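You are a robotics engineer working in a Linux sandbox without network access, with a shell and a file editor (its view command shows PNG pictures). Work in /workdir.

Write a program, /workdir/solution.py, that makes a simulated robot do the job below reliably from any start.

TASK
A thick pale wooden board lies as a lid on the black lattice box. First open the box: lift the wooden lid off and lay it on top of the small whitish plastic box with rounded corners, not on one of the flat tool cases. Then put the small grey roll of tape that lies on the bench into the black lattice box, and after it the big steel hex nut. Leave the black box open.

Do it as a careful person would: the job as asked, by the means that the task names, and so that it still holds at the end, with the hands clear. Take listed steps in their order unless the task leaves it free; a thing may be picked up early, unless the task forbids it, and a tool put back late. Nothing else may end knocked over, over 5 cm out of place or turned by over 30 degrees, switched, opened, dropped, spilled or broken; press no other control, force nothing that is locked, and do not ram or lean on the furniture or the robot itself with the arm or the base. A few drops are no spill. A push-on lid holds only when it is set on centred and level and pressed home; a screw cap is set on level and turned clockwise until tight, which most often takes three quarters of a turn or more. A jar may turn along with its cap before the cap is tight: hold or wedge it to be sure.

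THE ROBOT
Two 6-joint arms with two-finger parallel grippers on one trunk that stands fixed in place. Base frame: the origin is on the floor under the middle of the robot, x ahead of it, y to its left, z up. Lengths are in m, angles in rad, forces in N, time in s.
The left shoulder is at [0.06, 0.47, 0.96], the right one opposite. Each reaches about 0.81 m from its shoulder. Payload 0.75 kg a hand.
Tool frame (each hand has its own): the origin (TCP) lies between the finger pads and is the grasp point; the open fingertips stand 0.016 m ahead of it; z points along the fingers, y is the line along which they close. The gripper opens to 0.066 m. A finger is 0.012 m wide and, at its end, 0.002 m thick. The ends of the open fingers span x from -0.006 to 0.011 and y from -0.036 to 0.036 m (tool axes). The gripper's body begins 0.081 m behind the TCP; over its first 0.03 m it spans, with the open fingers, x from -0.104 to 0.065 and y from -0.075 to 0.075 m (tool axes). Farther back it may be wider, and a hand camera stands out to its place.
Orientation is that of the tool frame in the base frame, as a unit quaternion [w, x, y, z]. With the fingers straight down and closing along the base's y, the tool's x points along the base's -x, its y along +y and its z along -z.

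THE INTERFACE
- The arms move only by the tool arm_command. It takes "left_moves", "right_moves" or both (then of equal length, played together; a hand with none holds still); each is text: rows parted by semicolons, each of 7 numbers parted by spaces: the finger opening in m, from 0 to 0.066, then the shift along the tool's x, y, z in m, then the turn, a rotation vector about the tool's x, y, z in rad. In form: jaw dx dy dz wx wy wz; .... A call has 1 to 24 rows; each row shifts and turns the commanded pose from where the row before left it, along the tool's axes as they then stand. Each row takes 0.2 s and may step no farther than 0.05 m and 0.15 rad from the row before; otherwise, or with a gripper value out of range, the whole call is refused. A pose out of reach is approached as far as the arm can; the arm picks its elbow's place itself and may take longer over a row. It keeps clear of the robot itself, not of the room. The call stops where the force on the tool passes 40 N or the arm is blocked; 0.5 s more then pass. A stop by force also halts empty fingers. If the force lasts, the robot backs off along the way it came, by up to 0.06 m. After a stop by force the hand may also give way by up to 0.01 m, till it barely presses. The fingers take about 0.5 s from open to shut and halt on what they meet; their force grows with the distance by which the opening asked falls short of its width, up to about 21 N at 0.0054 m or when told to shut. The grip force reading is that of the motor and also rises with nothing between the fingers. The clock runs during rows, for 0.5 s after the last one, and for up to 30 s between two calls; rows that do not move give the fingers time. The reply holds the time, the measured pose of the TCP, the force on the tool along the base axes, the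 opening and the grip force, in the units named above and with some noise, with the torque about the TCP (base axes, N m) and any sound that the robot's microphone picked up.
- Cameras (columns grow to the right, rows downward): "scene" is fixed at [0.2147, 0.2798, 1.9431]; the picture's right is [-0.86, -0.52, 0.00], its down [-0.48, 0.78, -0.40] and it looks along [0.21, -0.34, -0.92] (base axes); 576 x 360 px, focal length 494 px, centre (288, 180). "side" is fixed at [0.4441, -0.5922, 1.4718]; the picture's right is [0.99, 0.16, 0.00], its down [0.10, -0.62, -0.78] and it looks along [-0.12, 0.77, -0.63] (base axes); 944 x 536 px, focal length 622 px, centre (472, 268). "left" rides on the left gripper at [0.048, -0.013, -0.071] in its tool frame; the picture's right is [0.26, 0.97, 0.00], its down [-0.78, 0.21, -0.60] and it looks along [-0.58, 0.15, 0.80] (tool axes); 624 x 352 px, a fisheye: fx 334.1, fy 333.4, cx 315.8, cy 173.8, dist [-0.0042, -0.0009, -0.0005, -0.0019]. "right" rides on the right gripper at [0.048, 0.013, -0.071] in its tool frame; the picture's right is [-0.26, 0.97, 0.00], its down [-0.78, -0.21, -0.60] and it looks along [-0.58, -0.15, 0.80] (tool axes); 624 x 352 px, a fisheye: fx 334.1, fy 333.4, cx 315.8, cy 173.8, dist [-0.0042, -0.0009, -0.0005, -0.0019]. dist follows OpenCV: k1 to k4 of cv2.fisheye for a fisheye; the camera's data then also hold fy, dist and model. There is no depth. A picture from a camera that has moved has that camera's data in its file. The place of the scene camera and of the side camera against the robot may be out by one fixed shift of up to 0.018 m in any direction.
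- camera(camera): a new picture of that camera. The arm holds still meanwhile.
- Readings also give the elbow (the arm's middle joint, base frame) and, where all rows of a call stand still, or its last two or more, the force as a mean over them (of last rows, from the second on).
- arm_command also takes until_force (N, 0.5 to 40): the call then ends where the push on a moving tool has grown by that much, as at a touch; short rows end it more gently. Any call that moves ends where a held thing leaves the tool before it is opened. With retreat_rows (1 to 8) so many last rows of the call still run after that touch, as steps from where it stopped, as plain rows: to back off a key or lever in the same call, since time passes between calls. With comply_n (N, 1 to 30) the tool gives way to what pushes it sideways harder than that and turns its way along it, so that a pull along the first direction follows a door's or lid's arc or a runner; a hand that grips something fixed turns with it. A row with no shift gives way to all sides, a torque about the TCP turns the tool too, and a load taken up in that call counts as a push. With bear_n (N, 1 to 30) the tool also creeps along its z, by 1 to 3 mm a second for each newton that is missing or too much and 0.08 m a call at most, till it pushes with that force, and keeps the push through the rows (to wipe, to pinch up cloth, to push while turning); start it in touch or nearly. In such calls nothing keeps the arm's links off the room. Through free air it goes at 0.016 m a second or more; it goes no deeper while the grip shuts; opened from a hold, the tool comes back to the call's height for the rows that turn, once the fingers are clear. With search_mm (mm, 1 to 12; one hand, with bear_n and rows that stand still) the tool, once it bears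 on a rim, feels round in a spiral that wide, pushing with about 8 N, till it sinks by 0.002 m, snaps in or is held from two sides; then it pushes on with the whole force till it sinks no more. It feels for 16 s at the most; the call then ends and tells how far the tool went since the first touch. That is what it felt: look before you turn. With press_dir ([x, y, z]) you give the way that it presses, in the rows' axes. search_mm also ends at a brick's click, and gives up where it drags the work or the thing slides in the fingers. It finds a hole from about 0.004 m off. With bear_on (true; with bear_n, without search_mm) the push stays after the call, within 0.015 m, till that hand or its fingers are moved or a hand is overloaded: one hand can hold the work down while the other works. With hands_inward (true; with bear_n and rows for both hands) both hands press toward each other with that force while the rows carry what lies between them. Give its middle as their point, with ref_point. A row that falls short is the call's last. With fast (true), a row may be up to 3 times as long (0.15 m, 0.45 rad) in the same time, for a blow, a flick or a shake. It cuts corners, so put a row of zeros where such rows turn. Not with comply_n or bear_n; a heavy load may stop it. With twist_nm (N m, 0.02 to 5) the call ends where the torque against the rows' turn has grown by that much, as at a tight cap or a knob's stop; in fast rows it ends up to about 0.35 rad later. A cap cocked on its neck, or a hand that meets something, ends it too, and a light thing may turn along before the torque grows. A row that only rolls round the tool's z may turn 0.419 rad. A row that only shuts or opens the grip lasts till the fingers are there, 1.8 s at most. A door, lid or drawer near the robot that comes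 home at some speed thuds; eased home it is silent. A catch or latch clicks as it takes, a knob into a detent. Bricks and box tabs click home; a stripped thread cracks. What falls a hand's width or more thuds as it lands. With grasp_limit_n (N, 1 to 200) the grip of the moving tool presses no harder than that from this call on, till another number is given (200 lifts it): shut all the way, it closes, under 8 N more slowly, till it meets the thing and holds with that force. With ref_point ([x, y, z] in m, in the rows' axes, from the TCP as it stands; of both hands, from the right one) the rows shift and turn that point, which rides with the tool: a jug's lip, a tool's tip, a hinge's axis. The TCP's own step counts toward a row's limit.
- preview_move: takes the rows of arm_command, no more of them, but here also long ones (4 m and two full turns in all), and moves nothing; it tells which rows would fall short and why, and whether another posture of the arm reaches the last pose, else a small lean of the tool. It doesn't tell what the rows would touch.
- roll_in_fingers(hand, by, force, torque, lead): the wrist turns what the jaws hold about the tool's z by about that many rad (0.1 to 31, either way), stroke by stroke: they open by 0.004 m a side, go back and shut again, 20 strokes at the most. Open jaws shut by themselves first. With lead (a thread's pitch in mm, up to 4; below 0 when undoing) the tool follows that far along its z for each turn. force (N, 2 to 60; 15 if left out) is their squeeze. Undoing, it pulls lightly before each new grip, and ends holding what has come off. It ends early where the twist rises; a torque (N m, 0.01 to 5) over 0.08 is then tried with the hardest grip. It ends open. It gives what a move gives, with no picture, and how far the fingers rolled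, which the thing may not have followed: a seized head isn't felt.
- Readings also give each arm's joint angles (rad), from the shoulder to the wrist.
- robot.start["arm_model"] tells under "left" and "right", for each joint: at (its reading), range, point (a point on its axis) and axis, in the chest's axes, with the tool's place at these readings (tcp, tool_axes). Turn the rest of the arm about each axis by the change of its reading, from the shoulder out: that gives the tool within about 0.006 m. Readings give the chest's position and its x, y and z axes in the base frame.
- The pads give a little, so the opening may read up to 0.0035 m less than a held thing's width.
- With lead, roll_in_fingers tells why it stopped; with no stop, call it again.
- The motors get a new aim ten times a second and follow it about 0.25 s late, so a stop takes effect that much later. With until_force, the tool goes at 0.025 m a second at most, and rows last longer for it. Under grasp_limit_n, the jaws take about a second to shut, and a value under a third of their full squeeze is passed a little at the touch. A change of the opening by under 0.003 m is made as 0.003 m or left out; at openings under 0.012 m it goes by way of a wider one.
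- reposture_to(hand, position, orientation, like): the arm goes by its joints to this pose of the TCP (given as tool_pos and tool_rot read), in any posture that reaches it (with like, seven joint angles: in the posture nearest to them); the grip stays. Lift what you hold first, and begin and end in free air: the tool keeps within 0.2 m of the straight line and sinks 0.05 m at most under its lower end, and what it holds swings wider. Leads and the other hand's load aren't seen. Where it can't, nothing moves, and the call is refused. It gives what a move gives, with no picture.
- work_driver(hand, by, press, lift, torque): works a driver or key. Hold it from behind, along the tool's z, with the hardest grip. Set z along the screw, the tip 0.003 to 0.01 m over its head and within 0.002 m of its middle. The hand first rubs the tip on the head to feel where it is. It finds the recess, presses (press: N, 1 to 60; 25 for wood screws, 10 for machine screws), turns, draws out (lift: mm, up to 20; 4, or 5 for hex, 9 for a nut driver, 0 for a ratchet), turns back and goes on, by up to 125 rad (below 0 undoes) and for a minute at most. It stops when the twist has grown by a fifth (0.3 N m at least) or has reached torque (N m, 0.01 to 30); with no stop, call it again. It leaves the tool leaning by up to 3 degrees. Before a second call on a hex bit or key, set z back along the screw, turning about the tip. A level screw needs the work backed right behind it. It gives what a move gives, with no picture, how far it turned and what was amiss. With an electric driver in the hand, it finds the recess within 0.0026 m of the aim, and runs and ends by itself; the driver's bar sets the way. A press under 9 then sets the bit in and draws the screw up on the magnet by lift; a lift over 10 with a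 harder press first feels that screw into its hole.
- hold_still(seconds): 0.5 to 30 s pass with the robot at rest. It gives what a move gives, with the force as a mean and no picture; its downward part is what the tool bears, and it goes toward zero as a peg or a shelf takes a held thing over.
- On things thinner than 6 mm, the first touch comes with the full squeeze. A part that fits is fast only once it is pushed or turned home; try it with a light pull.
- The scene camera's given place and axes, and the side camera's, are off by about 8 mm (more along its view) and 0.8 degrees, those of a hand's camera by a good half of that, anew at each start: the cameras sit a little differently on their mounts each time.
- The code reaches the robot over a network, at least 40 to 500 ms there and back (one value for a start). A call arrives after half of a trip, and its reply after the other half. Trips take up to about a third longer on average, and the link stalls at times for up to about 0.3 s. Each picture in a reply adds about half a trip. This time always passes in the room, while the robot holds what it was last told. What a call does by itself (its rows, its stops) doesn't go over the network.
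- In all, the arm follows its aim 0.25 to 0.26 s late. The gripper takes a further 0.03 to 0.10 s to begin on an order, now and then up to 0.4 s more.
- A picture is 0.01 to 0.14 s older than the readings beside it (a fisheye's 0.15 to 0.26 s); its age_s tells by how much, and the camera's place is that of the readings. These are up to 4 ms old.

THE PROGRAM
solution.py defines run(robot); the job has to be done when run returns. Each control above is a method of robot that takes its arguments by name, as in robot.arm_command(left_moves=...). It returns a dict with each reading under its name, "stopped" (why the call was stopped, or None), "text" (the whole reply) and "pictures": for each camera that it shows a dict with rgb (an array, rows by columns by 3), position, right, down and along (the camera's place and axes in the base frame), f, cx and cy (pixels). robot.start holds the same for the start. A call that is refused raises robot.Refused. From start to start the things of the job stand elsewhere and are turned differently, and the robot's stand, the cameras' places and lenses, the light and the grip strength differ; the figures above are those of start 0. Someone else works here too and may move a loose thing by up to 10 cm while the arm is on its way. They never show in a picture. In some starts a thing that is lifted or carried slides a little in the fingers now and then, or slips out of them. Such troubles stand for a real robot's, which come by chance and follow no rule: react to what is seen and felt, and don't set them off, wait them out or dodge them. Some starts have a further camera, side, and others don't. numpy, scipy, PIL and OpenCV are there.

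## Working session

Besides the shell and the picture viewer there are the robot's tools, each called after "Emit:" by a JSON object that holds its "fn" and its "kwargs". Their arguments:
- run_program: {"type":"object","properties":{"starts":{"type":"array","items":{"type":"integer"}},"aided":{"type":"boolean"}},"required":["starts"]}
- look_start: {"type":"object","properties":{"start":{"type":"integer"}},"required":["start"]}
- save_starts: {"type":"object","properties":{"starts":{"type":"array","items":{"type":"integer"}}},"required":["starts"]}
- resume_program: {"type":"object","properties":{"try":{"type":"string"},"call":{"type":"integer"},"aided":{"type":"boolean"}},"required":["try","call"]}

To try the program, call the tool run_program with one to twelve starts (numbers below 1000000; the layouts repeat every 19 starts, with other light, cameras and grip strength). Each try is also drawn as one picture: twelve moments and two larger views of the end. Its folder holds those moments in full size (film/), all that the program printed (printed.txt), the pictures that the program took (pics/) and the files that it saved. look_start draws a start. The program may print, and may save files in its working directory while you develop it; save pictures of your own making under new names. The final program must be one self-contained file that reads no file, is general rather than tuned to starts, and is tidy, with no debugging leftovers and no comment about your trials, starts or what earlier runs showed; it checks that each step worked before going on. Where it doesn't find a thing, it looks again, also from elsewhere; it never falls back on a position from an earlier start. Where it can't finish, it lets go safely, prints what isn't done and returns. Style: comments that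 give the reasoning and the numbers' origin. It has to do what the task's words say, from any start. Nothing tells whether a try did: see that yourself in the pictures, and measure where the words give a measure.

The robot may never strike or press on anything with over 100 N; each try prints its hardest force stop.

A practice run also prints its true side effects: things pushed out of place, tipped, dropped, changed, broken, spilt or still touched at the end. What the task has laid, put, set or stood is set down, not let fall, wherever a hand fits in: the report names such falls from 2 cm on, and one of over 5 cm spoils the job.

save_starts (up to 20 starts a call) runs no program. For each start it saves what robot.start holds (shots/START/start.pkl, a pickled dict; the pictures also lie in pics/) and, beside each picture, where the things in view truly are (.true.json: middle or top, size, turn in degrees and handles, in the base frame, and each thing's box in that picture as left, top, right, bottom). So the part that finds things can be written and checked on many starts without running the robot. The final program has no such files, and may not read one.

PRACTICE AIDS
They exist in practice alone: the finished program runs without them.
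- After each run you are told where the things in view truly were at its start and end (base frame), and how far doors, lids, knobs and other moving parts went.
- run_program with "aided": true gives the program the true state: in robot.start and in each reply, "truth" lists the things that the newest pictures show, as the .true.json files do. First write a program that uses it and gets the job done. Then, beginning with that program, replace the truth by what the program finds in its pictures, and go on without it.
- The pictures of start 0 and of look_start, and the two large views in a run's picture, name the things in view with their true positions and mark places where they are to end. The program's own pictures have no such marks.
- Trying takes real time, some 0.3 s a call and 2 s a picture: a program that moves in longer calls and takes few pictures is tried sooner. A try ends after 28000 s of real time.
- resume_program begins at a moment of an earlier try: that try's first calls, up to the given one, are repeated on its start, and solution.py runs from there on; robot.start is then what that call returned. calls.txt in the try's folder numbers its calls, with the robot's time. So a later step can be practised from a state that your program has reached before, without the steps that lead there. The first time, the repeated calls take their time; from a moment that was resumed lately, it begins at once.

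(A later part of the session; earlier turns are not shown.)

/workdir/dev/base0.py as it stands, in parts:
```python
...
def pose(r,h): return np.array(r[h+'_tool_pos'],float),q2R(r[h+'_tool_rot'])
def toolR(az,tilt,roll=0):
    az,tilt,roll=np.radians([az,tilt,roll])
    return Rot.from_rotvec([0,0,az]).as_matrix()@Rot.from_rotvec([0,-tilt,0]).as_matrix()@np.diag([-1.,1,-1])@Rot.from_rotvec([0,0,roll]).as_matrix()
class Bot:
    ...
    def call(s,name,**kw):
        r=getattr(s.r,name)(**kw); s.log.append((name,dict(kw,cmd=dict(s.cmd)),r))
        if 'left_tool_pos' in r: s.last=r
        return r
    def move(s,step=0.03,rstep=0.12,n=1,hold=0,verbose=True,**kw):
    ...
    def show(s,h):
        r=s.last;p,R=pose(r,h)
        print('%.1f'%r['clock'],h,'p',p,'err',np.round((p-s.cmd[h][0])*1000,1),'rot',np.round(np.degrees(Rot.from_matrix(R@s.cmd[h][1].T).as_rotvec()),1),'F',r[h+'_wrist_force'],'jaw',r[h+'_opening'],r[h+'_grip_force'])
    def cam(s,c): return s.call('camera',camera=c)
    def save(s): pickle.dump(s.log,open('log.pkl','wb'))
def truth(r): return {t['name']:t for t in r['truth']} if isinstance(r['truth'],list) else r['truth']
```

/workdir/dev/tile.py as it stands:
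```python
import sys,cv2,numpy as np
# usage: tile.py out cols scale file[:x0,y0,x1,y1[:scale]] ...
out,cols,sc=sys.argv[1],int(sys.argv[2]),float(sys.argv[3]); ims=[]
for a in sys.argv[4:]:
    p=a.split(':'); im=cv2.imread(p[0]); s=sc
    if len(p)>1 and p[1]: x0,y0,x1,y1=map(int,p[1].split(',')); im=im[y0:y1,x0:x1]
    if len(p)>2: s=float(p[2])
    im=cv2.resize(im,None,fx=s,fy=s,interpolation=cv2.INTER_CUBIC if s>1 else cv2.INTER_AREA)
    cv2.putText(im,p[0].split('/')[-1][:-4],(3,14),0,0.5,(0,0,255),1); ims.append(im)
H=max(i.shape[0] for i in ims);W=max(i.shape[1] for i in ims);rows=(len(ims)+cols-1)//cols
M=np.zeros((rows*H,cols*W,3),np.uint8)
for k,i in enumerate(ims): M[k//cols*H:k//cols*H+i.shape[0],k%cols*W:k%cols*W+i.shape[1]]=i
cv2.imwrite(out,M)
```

View /workdir/dev/m1.png

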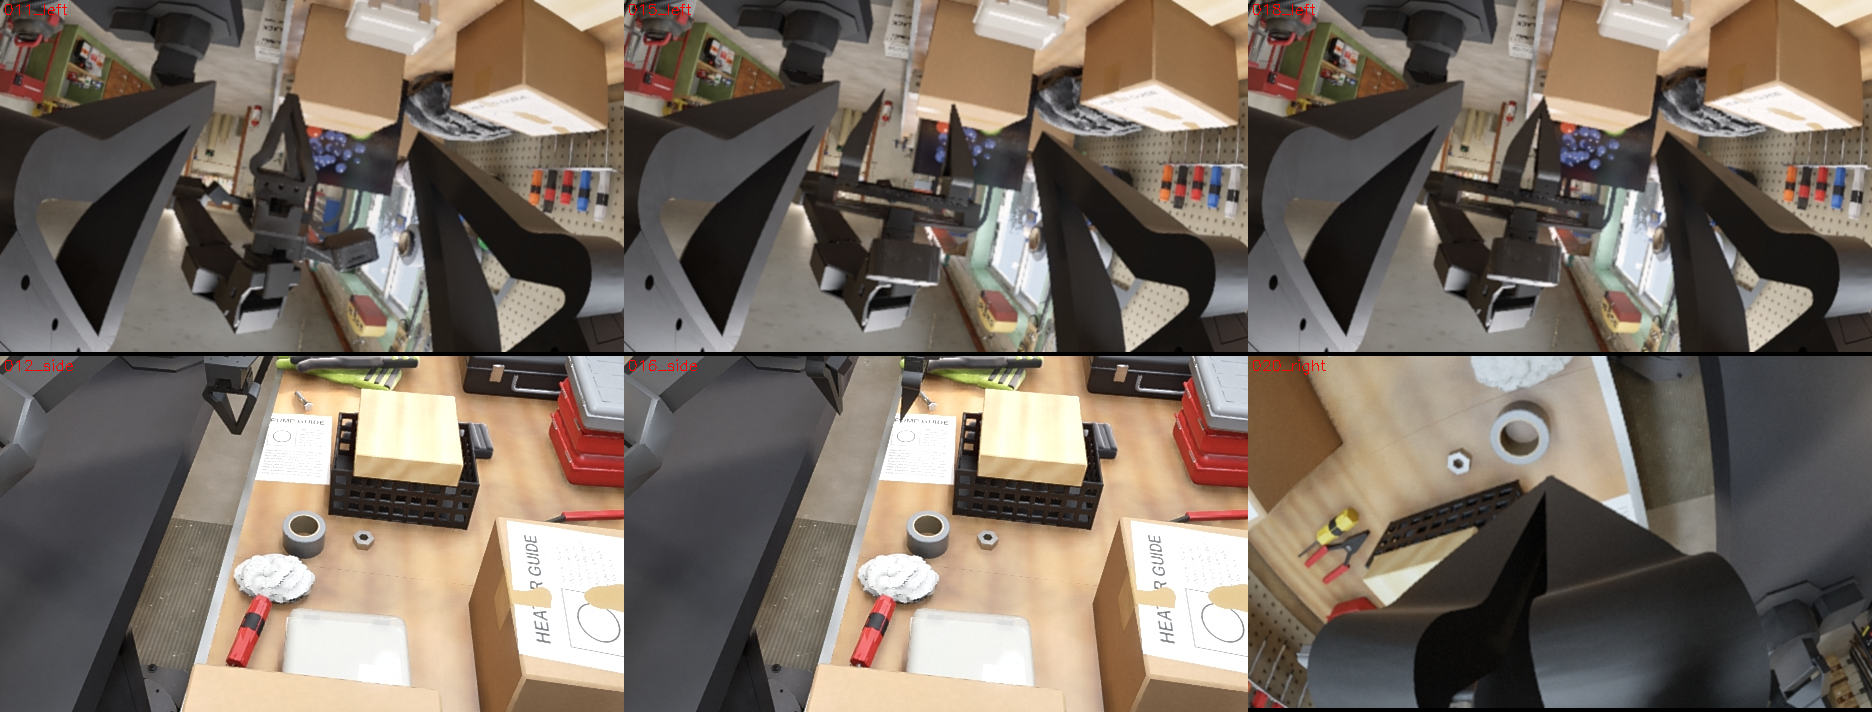

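```bash
cd /workdir; cat > dev/cam.py <<'E'
import numpy as np, cv2, pickle
from scipy.spatial.transform import Rotation as Rot
np.set_printoptions(precision=4,suppress=True,linewidth=200)
def q2R(q): return Rot.from_quat([q[1],q[2],q[3],q[0]]).as_matrix()
def proj(p,X,R=None,C=None):
    if R is None: R=np.array([p['right'],p['down'],p['along']])
    if C is None: C=np.array(p['position'])
    c=(X-C)@R.T
    if p.get('model')=='fisheye':
        r=np.hypot(c[...,0],c[...,1])+1e-12; t=np.arctan2(r,c[...,2]); k=p['dist']; t2=t*t
        s=t*(1+t2*(k[0]+t2*(k[1]+t2*(k[2]+t2*k[3]))))/r
        return np.stack([p['cx']+p['f']*s*c[...,0],p['cy']+p['fy']*s*c[...,1]],-1)
    return np.stack([p['cx']+p['f']*c[...,0]/c[...,2],p['cy']+p['f']*c[...,1]/c[...,2]],-1)
E
cat > dev/shape.py <<'E'
from cam import *
L=pickle.load(open('../runs/002_start0/log.pkl','rb'))
last=None;out=[]
for n,kw,r in L:
    if 'right_tool_pos' in r: last=r
    if n=='camera' and kw['camera']=='left' and last['clock']>10:
        p=r['pictures']['left']; P=np.array(last['right_tool_pos']);R=q2R(last['right_tool_rot'])
        a,z=np.meshgrid(np.arange(-.12,.12,.0004),np.arange(-.2,.04,.0004))
        if not out: X=P+a[...,None]*R[:,0]+z[...,None]*R[:,2]+0.04*R[:,1]
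        else: X=P+a[...,None]*R[:,1]+z[...,None]*R[:,2]
        uv=proj(p,X).astype('f4'); im=cv2.remap(p['rgb'][...,::-1].copy(),uv[...,0],uv[...,1],cv2.INTER_CUBIC)
        im=(255*(im/255.)**.55).astype('u1')
        for k in range(0,600,50):
            im[k,::3]=(0,0,255); im[::3,k]=(0,0,255)
        cv2.circle(im,(300,500),4,(0,255,0),-1)
        out.append(im)
cv2.imwrite('m1.png',np.hstack(out))
E
cd dev; python3 shape.py
```

```text
(no output)
```

View /workdir/dev/m1.png

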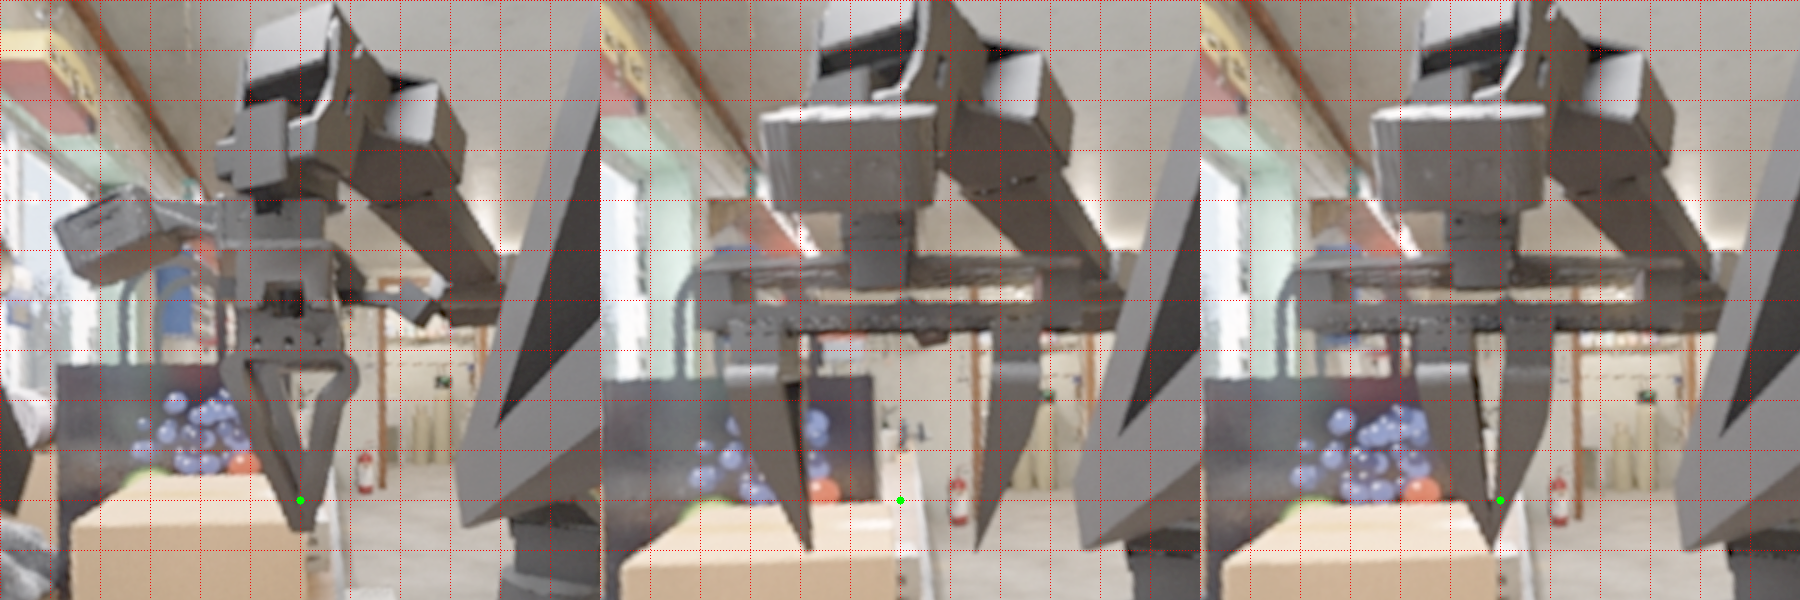

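```bash
cd /workdir; cat >> dev/base0.py <<'E'
L1,L2,L3=0.3059,0.3,0.1997
SH={'left':np.array([.06,.47,.96]),'right':np.array([.06,-.47,.96])}
def Rz(a): return Rot.from_rotvec([0,0,a]).as_matrix()
def Ry(a): return Rot.from_rotvec([0,a,0]).as_matrix()
def Rx(a): return Rot.from_rotvec([a,0,0]).as_matrix()
TOOL0=np.array([[0,0,1.],[0,1,0],[-1,0,0]])
def fk(h,q):
    p=SH[h].copy();R=Rz(q[0]);P=[p];A=[R[:,2]]
    P.append(p);A.append(R[:,1]);R=R@Ry(q[1]);p=p+R@[.05955,0,.3]
    P.append(p);A.append(R[:,1]);R=R@Ry(q[2]-np.pi/2);p=p+R@[L2,0,0]
    P.append(p);A.append(R[:,0]);R=R@Rx(q[3])
    P.append(p);A.append(R[:,1]);R=R@Ry(q[4])
    P.append(p);A.append(R[:,0]);R=R@Rx(q[5]);p=p+R@[L3,0,0]
    J=np.array([np.r_[np.cross(a,p-c),a] for a,c in zip(A,P)]).T
    return p,R@TOOL0,J
def ik(h,p,R):
    w=p-L3*R[:,2]-SH[h];d=np.linalg.norm(w);az=np.arctan2(w[1],w[0]);el=np.arctan2(w[2],np.hypot(w[0],w[1]))
    dd=min(d,L1+L2-1e-6)
    e1=el+np.arccos((L1*L1+dd*dd-L2*L2)/(2*L1*dd));e2=el-np.arccos((L2*L2+dd*dd-L1*L1)/(2*L2*dd))
    q1=np.arctan2(.3,.05955)-e1;q2=np.pi/2-q1-e2
    M=(Rz(az)@Ry(-e2)).T@R@TOOL0.T
    q4=np.arccos(np.clip(M[0,0],-1,1));q3=np.arctan2(M[1,0],-M[2,0]);q5=np.arctan2(M[0,1],M[0,2])
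    return np.array([az,q1,q2,q3,q4,q5]),d
def joints(r,h):
    q=np.array(r[h+'_joint angles'])[[0,1,3,4,5,6]]
    return q*np.array([-1,1,1,-1,1,-1]) if h=='left' else q
E
cat > dev/t1.py <<'E'
exec(open('base0.py').read())
import sys
L=pickle.load(open(sys.argv[1],'rb'))
for n,kw,r in L:
    if n!='arm_command': continue
    for h in('left','right'):
        if h+'_moves' not in kw: continue
        q=joints(r,h);p,R=pose(r,h);pp,RR,J=fk(h,q)
        qc,d=ik(h,*kw['cmd'][h]); qm,_=ik(h,p,R)
        print(h,'fkerr',(pp-p)*1000,np.degrees(Rot.from_matrix(RR@R.T).as_rotvec()).round(1),'dq',(q-qc),'tau',(J.T@np.r_[r[h+'_wrist_force'],r[h+'_ft_torque']]).round(2))
E
cd dev; python3 t1.py ../runs/002_start0/log.pkl
cat > e2.py <<'E'
def run(robot):
    b=Bot(robot)
    try:
        T=truth(robot.start); c=np.array(T['shelf board']['centre']); w=np.array(T['screw assortment box']['centre'])
        RL=toolR(-90,45); RR=toolR(60,55)
        def tl(p,R): return np.array(p)-0.016*R[:,2]-0.008*R[:,0]
        pl=tl(c+[0,.08,0],RL); pr=tl(c+[0,-.08,0],RR)
        print(ik('left',pl,RL),ik('right',pr,RR))
        y=np.array([0,1.,0]);z=np.array([0,0,1.])
        b.move(left=(pl+.04*y+.12*z,RL,.05),right=(pr-.04*y+.12*z,RR,0.0))
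        b.cam('left');b.cam('right')
        b.move(left=(pl+.02*y,RL),right=(pr-.02*y,RR),step=.02)
        b.cam('left');b.cam('right');b.cam('side')
        for d in (.005,-.005,-.01,-.015,-.02,-.025):
            b.move(left=(pl+d*y,RL),right=(pr-d*y,RR),step=.005)
        b.cam('side')
        for u in (.02,.05):
            b.move(left=(pl+d*y+u*z,RL),right=(pr-d*y+u*z,RR),step=.01)
            r=b.cam('side'); print(truth(r)['shelf board'])
        b.cam('left');b.cam('right')
        b.move(left=(pl+d*y,RL),right=(pr-d*y,RR),step=.01)
        b.move(left=(pl+.02*y,RL),right=(pr-.02*y,RR),step=.01)
        r=b.cam('side'); print(truth(r)['shelf board'])
        print('inward')
        b.move(left=(pl+.003*y,RL),right=(pr-.003*y,RR),step=.01)
        r=b.move(left=b.cmd['left'],right=b.cmd['right'],hold=10,bear_n=10,hands_inward=True); print(r['text'][-400:])
        r=b.move(left=(pl+.003*y+.04*z,RL),right=(pr-.003*y+.04*z,RR),step=.005,bear_n=10,hands_inward=True)
        r=b.cam('side'); print(truth(r)['shelf board'])
        b.call('hold_still',seconds=2); b.show('left'); b.show('right')
        r=b.cam('side'); print(truth(r)['shelf board'])
    finally: b.save()
E
cat base0.py e2.py > ../solution.py
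```

```text
right fkerr [-0.4301  0.5118 -0.3773] [-0.   0.1  0.1] dq [ 0.0017  0.0057  0.0167  0.002  -0.01    0.0017] tau [0.13 2.48 4.14 0.06 1.66 0.02]
right fkerr [-0.1904  0.1287 -0.403 ] [-0.1  0.   0. ] dq [-0.0003  0.0057  0.0137  0.002  -0.008   0.0017] tau [0.49 2.87 4.24 0.22 1.48 0.07]
right fkerr [-0.2904  0.1287 -0.703 ] [-0.1  0.   0. ] dq [-0.0003  0.0057  0.0137  0.002  -0.008   0.0017] tau [0.51 2.13 3.31 0.27 1.15 0.08]
right fkerr [ 0.4084 -0.143  -0.3231] [-0.  -0.  -0.1] dq [-0.0023  0.0057  0.0117  0.002  -0.008   0.0017] tau [0.53 2.09 3.08 0.22 1.03 0.03]
left fkerr [-0.1484  0.1336  0.0361] [-0.1  0.  -0.1] dq [-0.0141 -0.0083  0.027   0.017  -0.0052 -0.0121] tau [0.37 1.18 5.16 0.07 2.58 0.07]
left fkerr [-0.0389  0.1026 -0.2228] [ 0.1 -0.   0.1] dq [-0.0131 -0.0079  0.0002  0.0334 -0.0181 -0.0147] tau [-0.17 -2.15 -2.21 -0.74 -0.46  0.01]
right fkerr [ 0.0305 -0.4057 -0.1503] [-0.1  0.1  0. ] dq [-0.0044 -0.0151  0.0179  0.002  -0.0074 -0.0044] tau [-0.11  4.09  7.45 -0.01  5.48 -0.09]
right fkerr [ 0.3063 -0.3081 -0.1859] [-0.   0.1 -0.1] dq [-0.0024 -0.0061  0.0019 -0.     -0.0004  0.0104] tau [-0.06 -1.7  -0.94 -0.07  0.24  0.05]
right fkerr [ 0.4628 -0.2207  0.375 ] [ 0.  -0.1 -0.1] dq [-0.0024 -0.0041 -0.0021 -0.      0.0006  0.0014] tau [-0.09 -1.35 -1.25 -0.11 -0.36  0.03]
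```

Emit:
{"fn": "run_program", "kwargs": {"starts": [16], "aided": true}}

```text
start 16: the program ran to its end; ended at 30 s after 29 calls; force stops 1, the hardest at 40 N; side effects: none; picture: runs/003_start16/film.png
truly, at the start (base frame, m): shelf board middle [0.47, 0.18, 0.92], turned 90.0 degrees; screw assortment box middle [0.454, -0.052, 0.855], turned 8.0 degrees; tape roll middle [0.34, 0.05, 0.827], turned 0.0 degrees; plastic basket middle [0.47, 0.18, 0.855], turned 0.0 degrees; hex nut middle [0.408, 0.054, 0.816], turned 86.0 degrees; bundled rag middle [0.309, -0.03, 0.827], turned 0.0 degrees; screwdriver middle [0.284, -0.161, 0.821], turned 80.0 degrees; pump guide sheet middle [0.301, 0.264, 0.81], its own corners [[0.246, 0.17, 0.81], [0.366, 0.177, 0.81], [0.355, 0.357, 0.81], [0.235, 0.35, 0.811]], 100% lying open; hex bolt middle [0.298, 0.392, 0.817], turned 30.0 degrees; work glove middle [0.499, 0.328, 0.824], turned 92.0 degrees; heater guide sheet middle [0.67, -0.12, 0.97], its own corners [[0.769, -0.212, 0.97], [0.781, -0.043, 0.97], [0.571, -0.028, 0.97], [0.559, -0.197, 0.97]], 100% lying open; cardboard box middle [0.385, -0.4, 0.91], turned 2.0 degrees; work glove middle [0.377, 0.533, 0.852], turned 100.0 degrees; cardboard box middle [0.67, -0.12, 0.89], turned 0.0 degrees; work glove middle [0.358, 0.528, 0.824], turned 70.0 degrees
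truly, at the end (base frame, m): shelf board middle [0.475, 0.171, 0.92], turned 93.0 degrees; screw assortment box middle [0.454, -0.052, 0.855], turned 8.0 degrees; tape roll middle [0.34, 0.05, 0.827], turned 0.0 degrees; plastic basket middle [0.471, 0.178, 0.855], turned -1.0 degrees; work glove middle [0.499, 0.328, 0.824], turned 92.0 degrees; pump guide sheet middle [0.301, 0.264, 0.81], its own corners [[0.246, 0.17, 0.81], [0.366, 0.177, 0.81], [0.355, 0.357, 0.81], [0.235, 0.35, 0.811]], 100% lying open; screwdriver middle [0.71, 0.088, 0.821], turned -81.0 degrees; hex bolt middle [0.298, 0.392, 0.817], turned 30.0 degrees; bundled rag middle [0.309, -0.03, 0.827], turned 0.0 degrees; pliers middle [0.711, 0.131, 0.815], turned -78.0 degrees; heater guide sheet middle [0.67, -0.12, 0.97], its own corners [[0.769, -0.212, 0.97], [0.781, -0.043, 0.97], [0.571, -0.028, 0.97], [0.559, -0.197, 0.97]], 100% lying open; work glove middle [0.377, 0.533, 0.852], turned 100.0 degrees; tap set case middle [0.782, 0.301, 0.95], turned 87.0 degrees; cardboard box middle [0.67, -0.12, 0.89], turned 0.0 degrees; driver bit case middle [0.781, 0.302, 0.9], turned 92.0 degrees; work glove middle [0.358, 0.528, 0.824], turned 70.0 degrees
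6 0.2697 0.9705] err [  5.6  29.  -16.5] rot [1.5 1.4 2.1] F [-1.7, 0.7, -8.8] jaw 0.0499 0.0
16.4 right p [0.4896 0.0928 0.9588] err [ 23.9 -24.8 -26.9] rot [-2.6  1.4 -2. ] F [0.0, -1.2, -8.8] jaw 0.0 0.1
{'name': 'shelf board', 'centre': [0.47, 0.181, 0.92], 'size': [0.16, 0.14, 0.04], 'yaw': 94.0, 'tilt': 0, 'foot_top_z': [0.9, 0.94]}
18.8 left p [0.4798 0.2696 0.9553] err [ 9.8 28.9 18.3] rot [ 0.4 -2.4  1.9] F [0.8, 4.6, 18.0] jaw 0.0493 0.0
18.8 right p [0.4942 0.0922 0.9492] err [ 28.5 -25.4  13.5] rot [ 0.2 -0.7 -2.5] F [9.0, 8.1, 10.0] jaw 0.0 0.0
20.4 left p [0.477  0.3116 0.9401] err [ 7.  25.9  3.1] rot [ 0.9 -1.   2.1] F [5.2, -2.6, 1.5] jaw 0.0499 0.1
20.4 right p [0.4861 0.0502 0.919 ] err [ 20.4 -22.4 -16.7] rot [-1.7  1.2 -1.8] F [17.0, 16.1, -4.3] jaw 0.0 0.1
{'name': 'shelf board', 'centre': [0.472, 0.183, 0.92], 'size': [0.16, 0.14, 0.04], 'yaw': 94.0, 'tilt': 0, 'foot_top_z': [0.9, 0.94]}
inward
21.6 left p [0.4748 0.299  0.9397] err [ 4.8 30.3  2.7] rot [ 1.1 -0.7  1.6] F [-3.3, 1.5, 2.0] jaw 0.0499 0.0
21.6 right p [0.4875 0.0632 0.9416] err [ 21.8 -26.4   5.9] rot [-0.4 -0.1 -1.9] F [-14.5, -14.3, 0.8] jaw 0.0 0.0
24.4 left p [0.4788 0.2757 0.9376] err [8.8 7.  0.6] rot [ 1.9 -0.5  2.8] F [-15.4, 15.1, 0.2] jaw 0.0499 0.0
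24.4 right p [0.4972 0.0905 0.9372] err [31.5  0.9  1.5] rot [-1.  -0.2 -3. ] F [-16.9, -29.6, 0.0] jaw 0.0 0.0
0.0
right_grip_force: 0.0
right_joint angles: [0.885, 0.806, 0.0, 1.002, 0.211, 0.398, -0.271]
right_elbow: [0.2231, -0.27, 1.1249]
left joints allow a turn about the tool's z of: [1.222, -4.712]
right joints allow a turn about the tool's z of: [3.316, -2.793]
chest position: [0.0, -0.0002, 0.9598]
chest axes: [[1.0, 0.0, 0.0], [0.0, 1.0, 0.0], [0.0, 0.0, 1.0]]
stops so far: 1, the hardest at 40 N
26.9 left p [0.4764 0.2528 0.9615] err [  6.4 -15.9 -15.5] rot [1.7 1.4 2.1] F [-1.8, 0.8, -9.3] jaw 0.0499 0.0
26.9 right p [0.4853 0.11   0.9783] err [19.6 20.4  2.6] rot [-0.5 -0.2 -2. ] F [-17.1, -23.0, -3.4] jaw 0.0 0.0
{'name': 'shelf board', 'centre': [0.475, 0.171, 0.92], 'size': [0.16, 0.14, 0.04], 'yaw': 93.0, 'tilt': 0, 'foot_top_z': [0.9, 0.94]}
29.7 left p [0.4767 0.2523 0.9626] err [  6.7 -16.4 -14.4] rot [1.7 1.2 2.1] F [0.7, -0.2, -7.6] jaw 0.0499 0.1
29.7 right p [0.4854 0.1105 0.9789] err [19.7 20.9  3.2] rot [-0.5 -0.2 -2. ] F [-14.5, -18.8, -1.2] jaw 0.0 0.1
{'name': 'shelf board', 'centre': [0.475, 0.171, 0.92], 'size': [0.16, 0.14, 0.04], 'yaw': 93.0, 'tilt': 0, 'foot_top_z': [0.9, 0.94]}
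```

```bash
cd /workdir; head -32 runs/003_start16/printed.txt | cut -c1-200; cd dev; python3 t1.py ../runs/003_start16/log.pkl | sed 's/fkerr.*dq/dq/' | head -12; python3 -c "
import pickle
for n,kw,r in pickle.load(open('../runs/003_start16/log.pkl','rb')):
    if r['stopped']: print(r['text'])
"; ls ../runs/003_start16/pics/*.png
```

```text
(array([-0.1528,  0.3283,  1.7533, -0.8916,  1.1157,  1.8549]), np.float64(0.43133786536062213)) (array([ 0.9149,  0.7364,  1.1462,  0.3491,  0.3214, -0.4088]), np.float64(0.5387904399428449))
3.6 left p [0.4667 0.3056 1.0574] err [-3.3 -0.1  0.4] rot [-0.  -0.   0.2] F [-16.8, -0.5, -5.9] jaw 0.0499 0.0
3.6 right p [0.4632 0.0509 1.0597] err [-2.5 -1.7  4. ] rot [0.  0.1 0.1] F [-8.6, -8.8, -0.7] jaw 0.0 25.8
6.0 left p [0.4714 0.2865 0.9439] err [1.4 0.8 6.9] rot [-0.3 -0.7 -0.2] F [3.3, 1.3, 6.1] jaw 0.0499 0.2
6.0 right p [0.4666 0.0727 0.9453] err [0.9 0.1 9.6] rot [ 0.7 -0.1  0.3] F [3.2, 2.1, 5.3] jaw 0.0 25.8
8.0 left p [0.4699 0.2738 0.9416] err [-0.1  3.1  4.6] rot [-0.3 -0.6 -0.2] F [-8.4, 5.3, 2.6] jaw 0.0499 0.1
8.0 right p [0.4659 0.0854 0.9391] err [ 0.2 -2.2  3.4] rot [0.2 0.1 0.1] F [-14.4, -16.4, 0.2] jaw 0.0 25.9
9.2 left p [0.4716 0.2738 0.9383] err [ 1.6 13.1  1.3] rot [ 0.4 -0.7  0.3] F [-12.8, 12.8, 1.3] jaw 0.0499 0.1
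9.2 right p [0.4759 0.0873 0.937 ] err [ 10.2 -10.3   1.3] rot [-0.2  0.2 -0.9] F [-16.3, -26.1, -0.6] jaw 0.0 25.5
10.2 left p [0.4734 0.2737 0.9367] err [ 3.4 18.  -0.3] rot [ 0.7 -0.6  0.9] F [-16.3, 17.4, 0.6] jaw 0.0499 0.1
10.2 right p [0.481  0.088  0.9354] err [ 15.3 -14.6  -0.3] rot [-0.5  0.2 -1.3] F [-16.7, -30.0, -0.4] jaw 0.0 25.8
11.2 left p [0.4752 0.274  0.9356] err [ 5.2 23.3 -1.4] rot [ 1.2 -0.5  1.5] F [-17.6, 21.1, 0.5] jaw 0.0499 0.0
11.2 right p [0.4875 0.0884 0.9339] err [ 21.8 -19.2  -1.8] rot [-0.8  0.3 -1.9] F [-16.2, -33.9, 0.3] jaw 0.0 25.2
STOP stopped in row 2 (right hand): the force on the tool passed its limit at 40 N (the readings are from after the stop); the commanded pose is now the measured one
12.3 left p [0.4773 0.2753 0.9341] err [ 7.3 29.6 -2.9] rot [ 1.4 -0.4  2.3] F [0.7, -0.5, -0.6] jaw 0.0499 0.0
12.3 right p [0.4901 0.0885 0.9304] err [ 24.4 -24.1  -5.3] rot [-1.1  0.1 -2.3] F [11.0, 12.2, 0.8] jaw 0.0 0.1
13.3 left p [0.4771 0.2752 0.9342] err [ 7.1 34.5 -2.8] rot [ 1.4 -0.2  2.4] F [-2.7, 6.5, -0.3] jaw 0.0499 0.1
13.3 right p [0.492  0.0891 0.9348] err [ 26.3 -28.5  -0.9] rot [-1.  -0.3 -2.5] F [-14.3, -19.2, -1.9] jaw 0.0 0.0
14.7 left p [0.4761 0.275  0.9394] err [  6.1  34.3 -17.6] rot [1.9 1.2 2.4] F [-1.6, 4.1, -10.3] jaw 0.0499 0.1
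14.7 right p [0.4931 0.0894 0.9437] err [ 27.4 -28.2 -12. ] rot [-1.7  0.6 -2.2] F [-9.3, -14.0, -4.8] jaw 0.0 0.0
{'name': 'shelf board', 'centre': [0.47, 0.181, 0.92], 'size': [0.16, 0.14, 0.04], 'yaw': 94.0, 'tilt': 0, 'foot_top_z': [0.9, 0.94]}
16.4 left p [0.4756 0.2697 0.9705] err [  5.6  29.  -16.5] rot [1.5 1.4 2.1] F [-1.7, 0.7, -8.8] jaw 0.0499 0.0
16.4 right p [0.4896 0.0928 0.9588] err [ 23.9 -24.8 -26.9] rot [-2.6  1.4 -2. ] F [0.0, -1.2, -8.8] jaw 0.0 0.1
{'name': 'shelf board', 'centre': [0.47, 0.181, 0.92], 'size': [0.16, 0.14, 0.04], 'yaw': 94.0, 'tilt': 0, 'foot_top_z': [0.9, 0.94]}
18.8 left p [0.4798 0.2696 0.9553] err [ 9.8 28.9 18.3] rot [ 0.4 -2.4  1.9] F [0.8, 4.6, 18.0] jaw 0.0493 0.0
18.8 right p [0.4942 0.0922 0.9492] err [ 28.5 -25.4  13.5] rot [ 0.2 -0.7 -2.5] F [9.0, 8.1, 10.0] jaw 0.0 0.0
20.4 left p [0.477  0.3116 0.9401] err [ 7.  25.9  3.1] rot [ 0.9 -1.   2.1] F [5.2, -2.6, 1.5] jaw 0.0499 0.1
20.4 right p [0.4861 0.0502 0.919 ] err [ 20.4 -22.4 -16.7] rot [-1.7  1.2 -1.8] F [17.0, 16.1, -4.3] jaw 0.0 0.1
{'name': 'shelf board', 'centre': [0.472, 0.183, 0.92], 'size': [0.16, 0.14, 0.04], 'yaw': 94.0, 'tilt': 0, 'foot_top_z': [0.9, 0.94]}
inward
21.6 left p [0.4748 0.299  0.9397] err [ 4.8 30.3  2.7] rot [ 1.1 -0.7  1.6] F [-3.3, 1.5, 2.0] jaw 0.0499 0.0
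21.6 right p [0.4875 0.0632 0.9416] err [ 21.8 -26.4   5.9] rot [-0.4 -0.1 -1.9] F [-14.5, -14.3, 0.8] jaw 0.0 0.0
left dq [-0.0016 -0.0134  0.018   0.0008 -0.0063  0.0012] tau [-2.65  0.59  4.71  1.11  2.88 -0.05]
right dq [-0.0001 -0.012   0.0067  0.0031  0.0082 -0.0013] tau [ 1.03 -0.45  2.27 -0.04  1.92 -0.07]
left dq [ 0.0038 -0.0099 -0.0068  0.001   0.0086  0.0003] tau [ 0.85 -2.37 -2.31 -0.66 -0.04 -0.  ]
right dq [-0.0032 -0.0119 -0.0065  0.0141  0.0096 -0.0106] tau [-0.73 -3.34 -2.84  0.05 -0.92 -0.05]
left dq [ 0.0079 -0.0122  0.0024 -0.0007  0.0079  0.0098] tau [ 0.17 -0.71  2.09  0.78  1.95  0.05]
right dq [-0.0051 -0.0114  0.009   0.0211  0.0026 -0.0191] tau [ 1.23  0.    4.16 -0.06  2.22  0.02]
left dq [ 0.0287 -0.0115  0.0093  0.0126  0.0065  0.0195] tau [2.3  0.   4.04 2.08 2.52 0.13]
right dq [-0.0216 -0.0077  0.0084  0.0092  0.0079 -0.0139] tau [-1.95  0.88  6.25 -0.38  3.12  0.07]
left dq [ 0.0385 -0.0099  0.0102  0.0196  0.0057  0.016 ] tau [3.61 0.48 5.5  2.83 2.96 0.04]
right dq [-0.0312 -0.0086  0.0121  0.0071  0.0094 -0.016 ] tau [-3.46  0.87  6.75 -0.6   3.4   0.02]
left dq [ 0.0483 -0.0105  0.0123  0.0244  0.0018  0.0116] tau [5.02 0.55 6.03 3.36 2.91 0.  ]
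right dq [-0.0417 -0.004   0.0078  0.0037  0.0121 -0.0127] tau [-5.6   0.5   6.84 -0.79  3.5   0.04]
clock: 12.3
left_tool_pos: [0.4773, 0.2753, 0.9341]
left_tool_rot: [0.27, 0.644, 0.668, -0.255]
left_wrist_force: [0.7, -0.5, -0.6]
left_ft_torque: [0.23, -0.26, 0.24]
left_opening: 0.0499
left_grip_force: 0.0
left_joint angles: [0.138, 0.328, 0.0, 1.751, 0.869, 1.089, -1.831]
left_elbow: [0.2108, 0.449, 1.2251]
right_tool_pos: [0.4901, 0.0885, 0.9304]
right_tool_rot: [0.399, -0.431, 0.779, 0.216]
right_wrist_force: [11.0, 12.2, 0.8]
right_ft_torque: [-0.25, 0.18, 0.08]
right_opening: 0.0
right_grip_force: 0.1
right_joint angles: [0.888, 0.792, 0.0, 1.051, 0.258, 0.37, -0.319]
right_elbow: [0.2209, -0.2721, 1.1278]
left joints allow a turn about the tool's z of: [1.222, -4.887]
right joints allow a turn about the tool's z of: [3.316, -2.618]
chest position: [0.0, -0.0002, 0.9598]
chest axes: [[1.0, 0.0, 0.0], [0.0, 1.0, 0.0], [0.0, 0.0, 1.0]]
stops so far: 1, the hardest at 40 N
stopped in row 2 (right hand): the force on the tool passed its limit at 40 N (the readings are from after the stop); the commanded pose is now the measured one
../runs/003_start16/pics/000_left.png
../runs/003_start16/pics/000_right.png
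../runs/003_start16/pics/000_scene.png
../runs/003_start16/pics/000_side.png
../runs/003_start16/pics/002_left.png
../runs/003_start16/pics/003_right.png
../runs/003_start16/pics/006_left.png
../runs/003_start16/pics/007_right.png
../runs/003_start16/pics/008_side.png
../runs/003_start16/pics/016_side.png
../runs/003_start16/pics/018_side.png
../runs/003_start16/pics/021_side.png
../runs/003_start16/pics/022_left.png
../runs/003_start16/pics/023_right.png
../runs/003_start16/pics/026_side.png
../runs/003_start16/pics/032_side.png
../runs/003_start16/pics/034_side.png
```

```bash
cd /workdir; P=runs/003_start16/pics; python3 dev/tile.py dev/m1.png 3 1 $P/006_left.png $P/007_right.png $P/023_right.png $P/008_side.png:400,180,712,400:2 $P/016_side.png:400,180,712,400:2 $P/021_side.png:400,180,712,400:2
```

```text
(no output)
```

View /workdir/dev/m1.png

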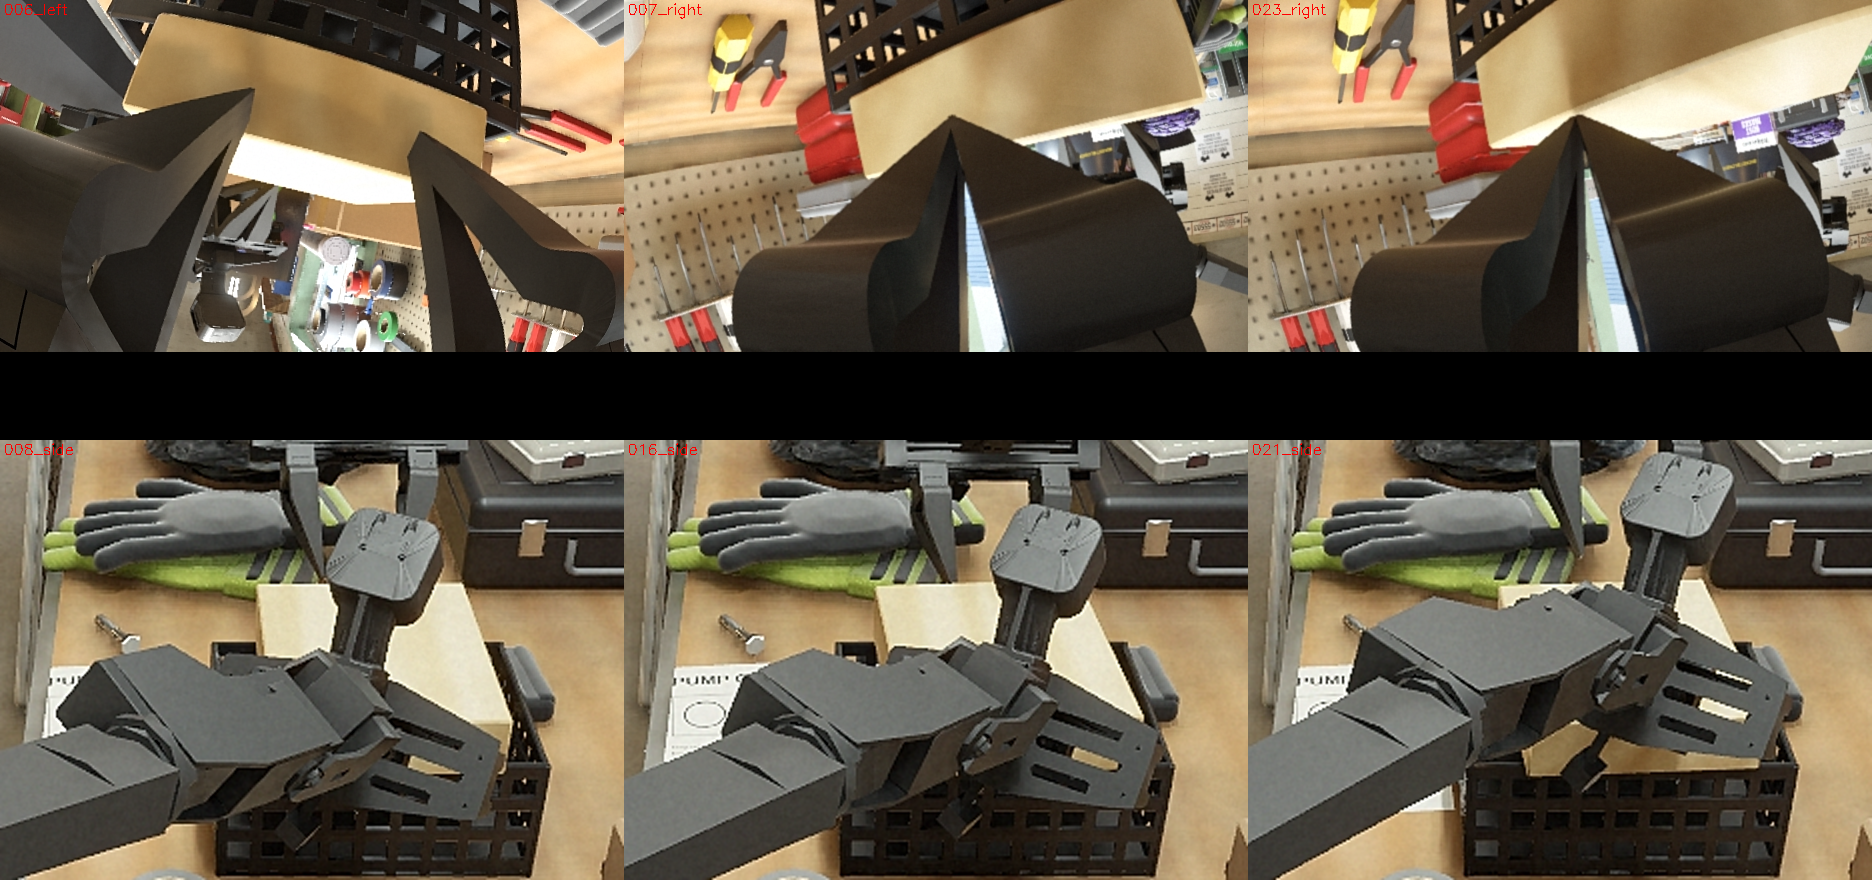

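```bash
cd /workdir/dev; cat > e3.py <<'E'
def run(robot):
    b=Bot(robot)
    try:
        T=truth(robot.start); c=np.array(T['shelf board']['centre'])
        h='right'
        p0=np.array([.45,-.19,.826]); az=np.arctan2(p0[1]+.47,p0[0]-.06)
        R=toolR(np.degrees(az)+60,0); S=SH[h]*[1,1,0]
        def at(dz,a): 
            return (S+Rz(a)@(p0-S+[0,0,dz]),Rz(a)@R)
        b.move(right=(p0+[0,0,.22],R,0.0))
        for dz in (.03,-.012,-.022,-.034):
            print('dz',dz)
            b.move(right=at(dz,0),step=.02,hold=1)
            for a in (.04,.08,0,-.04,0):
                b.move(right=at(dz,a),step=.01)
        b.move(right=at(.2,0))
    finally: b.save()
E
cat base0.py e3.py > ../solution.py
```

```text
(no output)
```

Emit:
{"fn": "run_program", "kwargs": {"starts": [16]}}

```text
start 16: the program crashed; ended at 0 s after 0 calls; force stops 0; side effects: none; picture: runs/004_start16/film.png
truly, at the start (base frame, m): shelf board middle [0.47, 0.18, 0.92], turned 90.0 degrees; screw assortment box middle [0.454, -0.052, 0.855], turned 8.0 degrees; tape roll middle [0.34, 0.05, 0.827], turned 0.0 degrees; plastic basket middle [0.47, 0.18, 0.855], turned 0.0 degrees; hex nut middle [0.408, 0.054, 0.816], turned 86.0 degrees; bundled rag middle [0.309, -0.03, 0.827], turned 0.0 degrees; screwdriver middle [0.284, -0.161, 0.821], turned 80.0 degrees; pump guide sheet middle [0.301, 0.264, 0.81], its own corners [[0.246, 0.17, 0.81], [0.366, 0.177, 0.81], [0.355, 0.357, 0.81], [0.235, 0.35, 0.811]], 100% lying open; hex bolt middle [0.298, 0.392, 0.817], turned 30.0 degrees; work glove middle [0.499, 0.328, 0.824], turned 92.0 degrees; heater guide sheet middle [0.67, -0.12, 0.97], its own corners [[0.769, -0.212, 0.97], [0.781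, -0.043, 0.97], [0.571, -0.028, 0.97], [0.559, -0.197, 0.97]], 100% lying open; cardboard box middle [0.385, -0.4, 0.91], turned 2.0 degrees; work glove middle [0.377, 0.533, 0.852], turned 100.0 degrees; cardboard box middle [0.67, -0.12, 0.89], turned 0.0 degrees; work glove middle [0.358, 0.528, 0.824], turned 70.0 degrees
truly, at the end (base frame, m): shelf board middle [0.47, 0.18, 0.92], turned 90.0 degrees; screw assortment box middle [0.454, -0.052, 0.855], turned 8.0 degrees; tape roll middle [0.34, 0.05, 0.827], turned 0.0 degrees; plastic basket middle [0.47, 0.18, 0.855], turned 0.0 degrees; hex nut middle [0.408, 0.054, 0.816], turned 86.0 degrees; bundled rag middle [0.309, -0.03, 0.827], turned 0.0 degrees; screwdriver middle [0.284, -0.161, 0.821], turned 80.0 degrees; pump guide sheet middle [0.301, 0.264, 0.81], its own corners [[0.246, 0.17, 0.81], [0.366, 0.177, 0.81], [0.355, 0.357, 0.81], [0.235, 0.35, 0.811]], 100% lying open; hex bolt middle [0.298, 0.392, 0.817], turned 30.0 degrees; work glove middle [0.499, 0.328, 0.824], turned 92.0 degrees; heater guide sheet middle [0.67, -0.12, 0.97], its own corners [[0.769, -0.212, 0.97], [0.781, -0.043, 0.97], [0.571, -0.028, 0.97], [0.559, -0.197, 0.97]], 100% lying open; cardboard box middle [0.385, -0.4, 0.91], turned 2.0 degrees; work glove middle [0.377, 0.533, 0.852], turned 100.0 degrees; cardboard box middle [0.67, -0.12, 0.89], turned 0.0 degrees; work glove middle [0.358, 0.528, 0.824], turned 70.0 degrees
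Traceback (most recent call last):
  File "solution.py", line 72, in run
    T=truth(robot.start); c=np.array(T['shelf board']['centre'])
  File "solution.py", line 42, in truth
    def truth(r): return {t['name']:t for t in r['truth']} if isinstance(r['truth'],list) else r['truth']
                                                                         ~^^^^^^^^^
KeyError: 'truth'
```

Emit:
{"fn": "run_program", "kwargs": {"starts": [16], "aided": true}}

```text
start 16: the program ran to its end; ended at 35 s after 26 calls; force stops 1, the hardest at 48 N; side effects: none; picture: runs/005_start16/film.png
truly, at the start (base frame, m): shelf board middle [0.47, 0.18, 0.92], turned 90.0 degrees; screw assortment box middle [0.454, -0.052, 0.855], turned 8.0 degrees; tape roll middle [0.34, 0.05, 0.827], turned 0.0 degrees; plastic basket middle [0.47, 0.18, 0.855], turned 0.0 degrees; hex nut middle [0.408, 0.054, 0.816], turned 86.0 degrees; bundled rag middle [0.309, -0.03, 0.827], turned 0.0 degrees; screwdriver middle [0.284, -0.161, 0.821], turned 80.0 degrees; pump guide sheet middle [0.301, 0.264, 0.81], its own corners [[0.246, 0.17, 0.81], [0.366, 0.177, 0.81], [0.355, 0.357, 0.81], [0.235, 0.35, 0.811]], 100% lying open; hex bolt middle [0.298, 0.392, 0.817], turned 30.0 degrees; work glove middle [0.499, 0.328, 0.824], turned 92.0 degrees; heater guide sheet middle [0.67, -0.12, 0.97], its own corners [[0.769, -0.212, 0.97], [0.781, -0.043, 0.97], [0.571, -0.028, 0.97], [0.559, -0.197, 0.97]], 100% lying open; cardboard box middle [0.385, -0.4, 0.91], turned 2.0 degrees; work glove middle [0.377, 0.533, 0.852], turned 100.0 degrees; cardboard box middle [0.67, -0.12, 0.89], turned 0.0 degrees; work glove middle [0.358, 0.528, 0.824], turned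 70.0 degrees
truly, at the end (base frame, m): shelf board middle [0.47, 0.18, 0.92], turned 90.0 degrees; screw assortment box middle [0.454, -0.052, 0.855], turned 8.0 degrees; tape roll middle [0.34, 0.05, 0.827], turned 0.0 degrees; plastic basket middle [0.47, 0.18, 0.855], turned 0.0 degrees; hex nut middle [0.408, 0.054, 0.816], turned 86.0 degrees; heater guide sheet middle [0.67, -0.12, 0.97], its own corners [[0.769, -0.212, 0.97], [0.781, -0.043, 0.97], [0.571, -0.028, 0.97], [0.559, -0.197, 0.97]], 100% lying open; cardboard box middle [0.385, -0.4, 0.91], turned 2.0 degrees; cardboard box middle [0.67, -0.12, 0.89], turned 0.0 degrees; screwdriver middle [0.284, -0.161, 0.821], turned 80.0 degrees; bundled rag middle [0.309, -0.03, 0.827], turned 0.0 degrees; pump guide sheet middle [0.301, 0.264, 0.81], its own corners [[0.246, 0.17, 0.81], [0.366, 0.177, 0.81], [0.355, 0.357, 0.81], [0.235, 0.35, 0.811]], 100% lying open; hex bolt middle [0.298, 0.392, 0.817], turned 30.0 degrees; work glove middle [0.499, 0.328, 0.824], turned 92.0 degrees; screwdriver middle [0.71, 0.088, 0.821], turned -81.0 degrees; work glove middle [0.377, 0.533, 0.852], turned 100.0 degrees; work glove middle [0.358, 0.528, 0.824], turned 70.0 degrees
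5] jaw 0.0 24.7
11.8 right p [ 0.4511 -0.189   0.8606] err [1.1 1.  4.6] rot [ 0.7 -0.  -0.2] F [-1.8, -2.7, 2.5] jaw 0.0 24.8
dz -0.012
13.3 right p [ 0.4526 -0.187   0.8266] err [ 2.6  3.  12.6] rot [ 1.1 -0.7 -0. ] F [3.5, 1.9, 15.7] jaw 0.0 24.9
14.3 right p [ 0.4521 -0.1865  0.8266] err [ 13.6 -11.9  12.6] rot [ 0.3 -1.2 -1.2] F [5.4, -8.3, 13.5] jaw 0.0 25.2
15.3 right p [ 0.4474 -0.1802  0.8265] err [ 21.  -20.5  12.5] rot [-0.4 -1.7 -1.7] F [3.2, -17.8, 12.9] jaw 0.0 24.5
16.8 right p [ 0.4475 -0.1797  0.8264] err [-2.5 10.3 12.4] rot [ 1.3 -0.6  0.8] F [-5.3, 2.1, 12.3] jaw 0.0 24.7
17.8 right p [ 0.4498 -0.1827  0.8266] err [-11.1  23.1  12.6] rot [2.3 0.1 1.5] F [-17.9, 2.2, 11.9] jaw 0.0 24.6
18.9 right p [ 0.4497 -0.1825  0.8265] err [-0.3  7.5 12.5] rot [ 1.5 -0.4 -0. ] F [3.2, 5.2, 14.4] jaw 0.0 24.3
dz -0.022
19.9 right p [ 0.4498 -0.1825  0.8264] err [-0.2  7.5 22.4] rot [ 1.6 -0.8 -0. ] F [-2.8, 0.2, 28.2] jaw 0.0 24.1
20.9 right p [ 0.4497 -0.182   0.8263] err [11.2 -7.4 22.3] rot [ 0.7 -1.4 -1.3] F [-6.6, -13.8, 23.3] jaw 0.0 25.4
22.1 right p [ 0.4493 -0.1815  0.8264] err [ 22.9 -21.8  22.4] rot [-0.  -2.2 -2.1] F [1.9, -21.5, 25.0] jaw 0.0 24.9
23.6 right p [ 0.4502 -0.1821  0.8264] err [ 0.2  7.9 22.4] rot [ 1.6 -1.   0.6] F [-14.5, -6.9, 23.8] jaw 0.0 23.9
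24.7 right p [ 0.4504 -0.1826  0.8265] err [-10.5  23.2  22.5] rot [ 2.5 -0.3  1.4] F [-18.4, 0.9, 22.9] jaw 0.0 25.0
25.7 right p [ 0.4502 -0.1823  0.8265] err [ 0.2  7.7 22.5] rot [ 1.8 -0.7 -0.3] F [-11.1, -5.6, 24.7] jaw 0.0 24.9
dz -0.034
STOP stopped in row 2 (right hand): the force on the tool passed its limit at 48 N (the readings are from after the stop); the commanded pose is now the measured one
26.8 right p [ 0.4533 -0.1819  0.8269] err [ 3.3  8.1 34.9] rot [ 2.3 -1.3 -0.3] F [5.5, 3.5, 0.7] jaw 0.0 0.2
27.9 right p [ 0.44   -0.1672  0.8269] err [ 1.5  7.4 34.9] rot [ 1.9 -0.9 -0.3] F [-0.9, -1.3, 0.3] jaw 0.0 0.0
28.9 right p [ 0.4275 -0.1537  0.8269] err [ 1.1  6.  34.9] rot [ 1.8 -0.6 -0.6] F [-6.1, -5.7, -1.0] jaw 0.0 0.1
30.4 right p [ 0.45   -0.1807  0.8266] err [-0.   9.3 34.6] rot [ 1.9 -1.  -0.1] F [-1.1, 0.9, 1.8] jaw 0.0 0.1
31.4 right p [ 0.4601 -0.1951  0.8267] err [-0.8 10.7 34.7] rot [ 1.9 -1.  -0.1] F [1.8, 1.7, 0.5] jaw 0.0 0.1
32.4 right p [ 0.4513 -0.1831  0.8269] err [ 1.3  6.9 34.9] rot [ 1.9 -1.  -0.5] F [-5.3, -3.6, -0.3] jaw 0.0 0.0
34.6 right p [ 0.4476 -0.1887  1.0497] err [-2.4  1.3 23.7] rot [ 1.3  0.1 -0.2] F [-4.9, -3.4, -8.5] jaw 0.0 0.1
```

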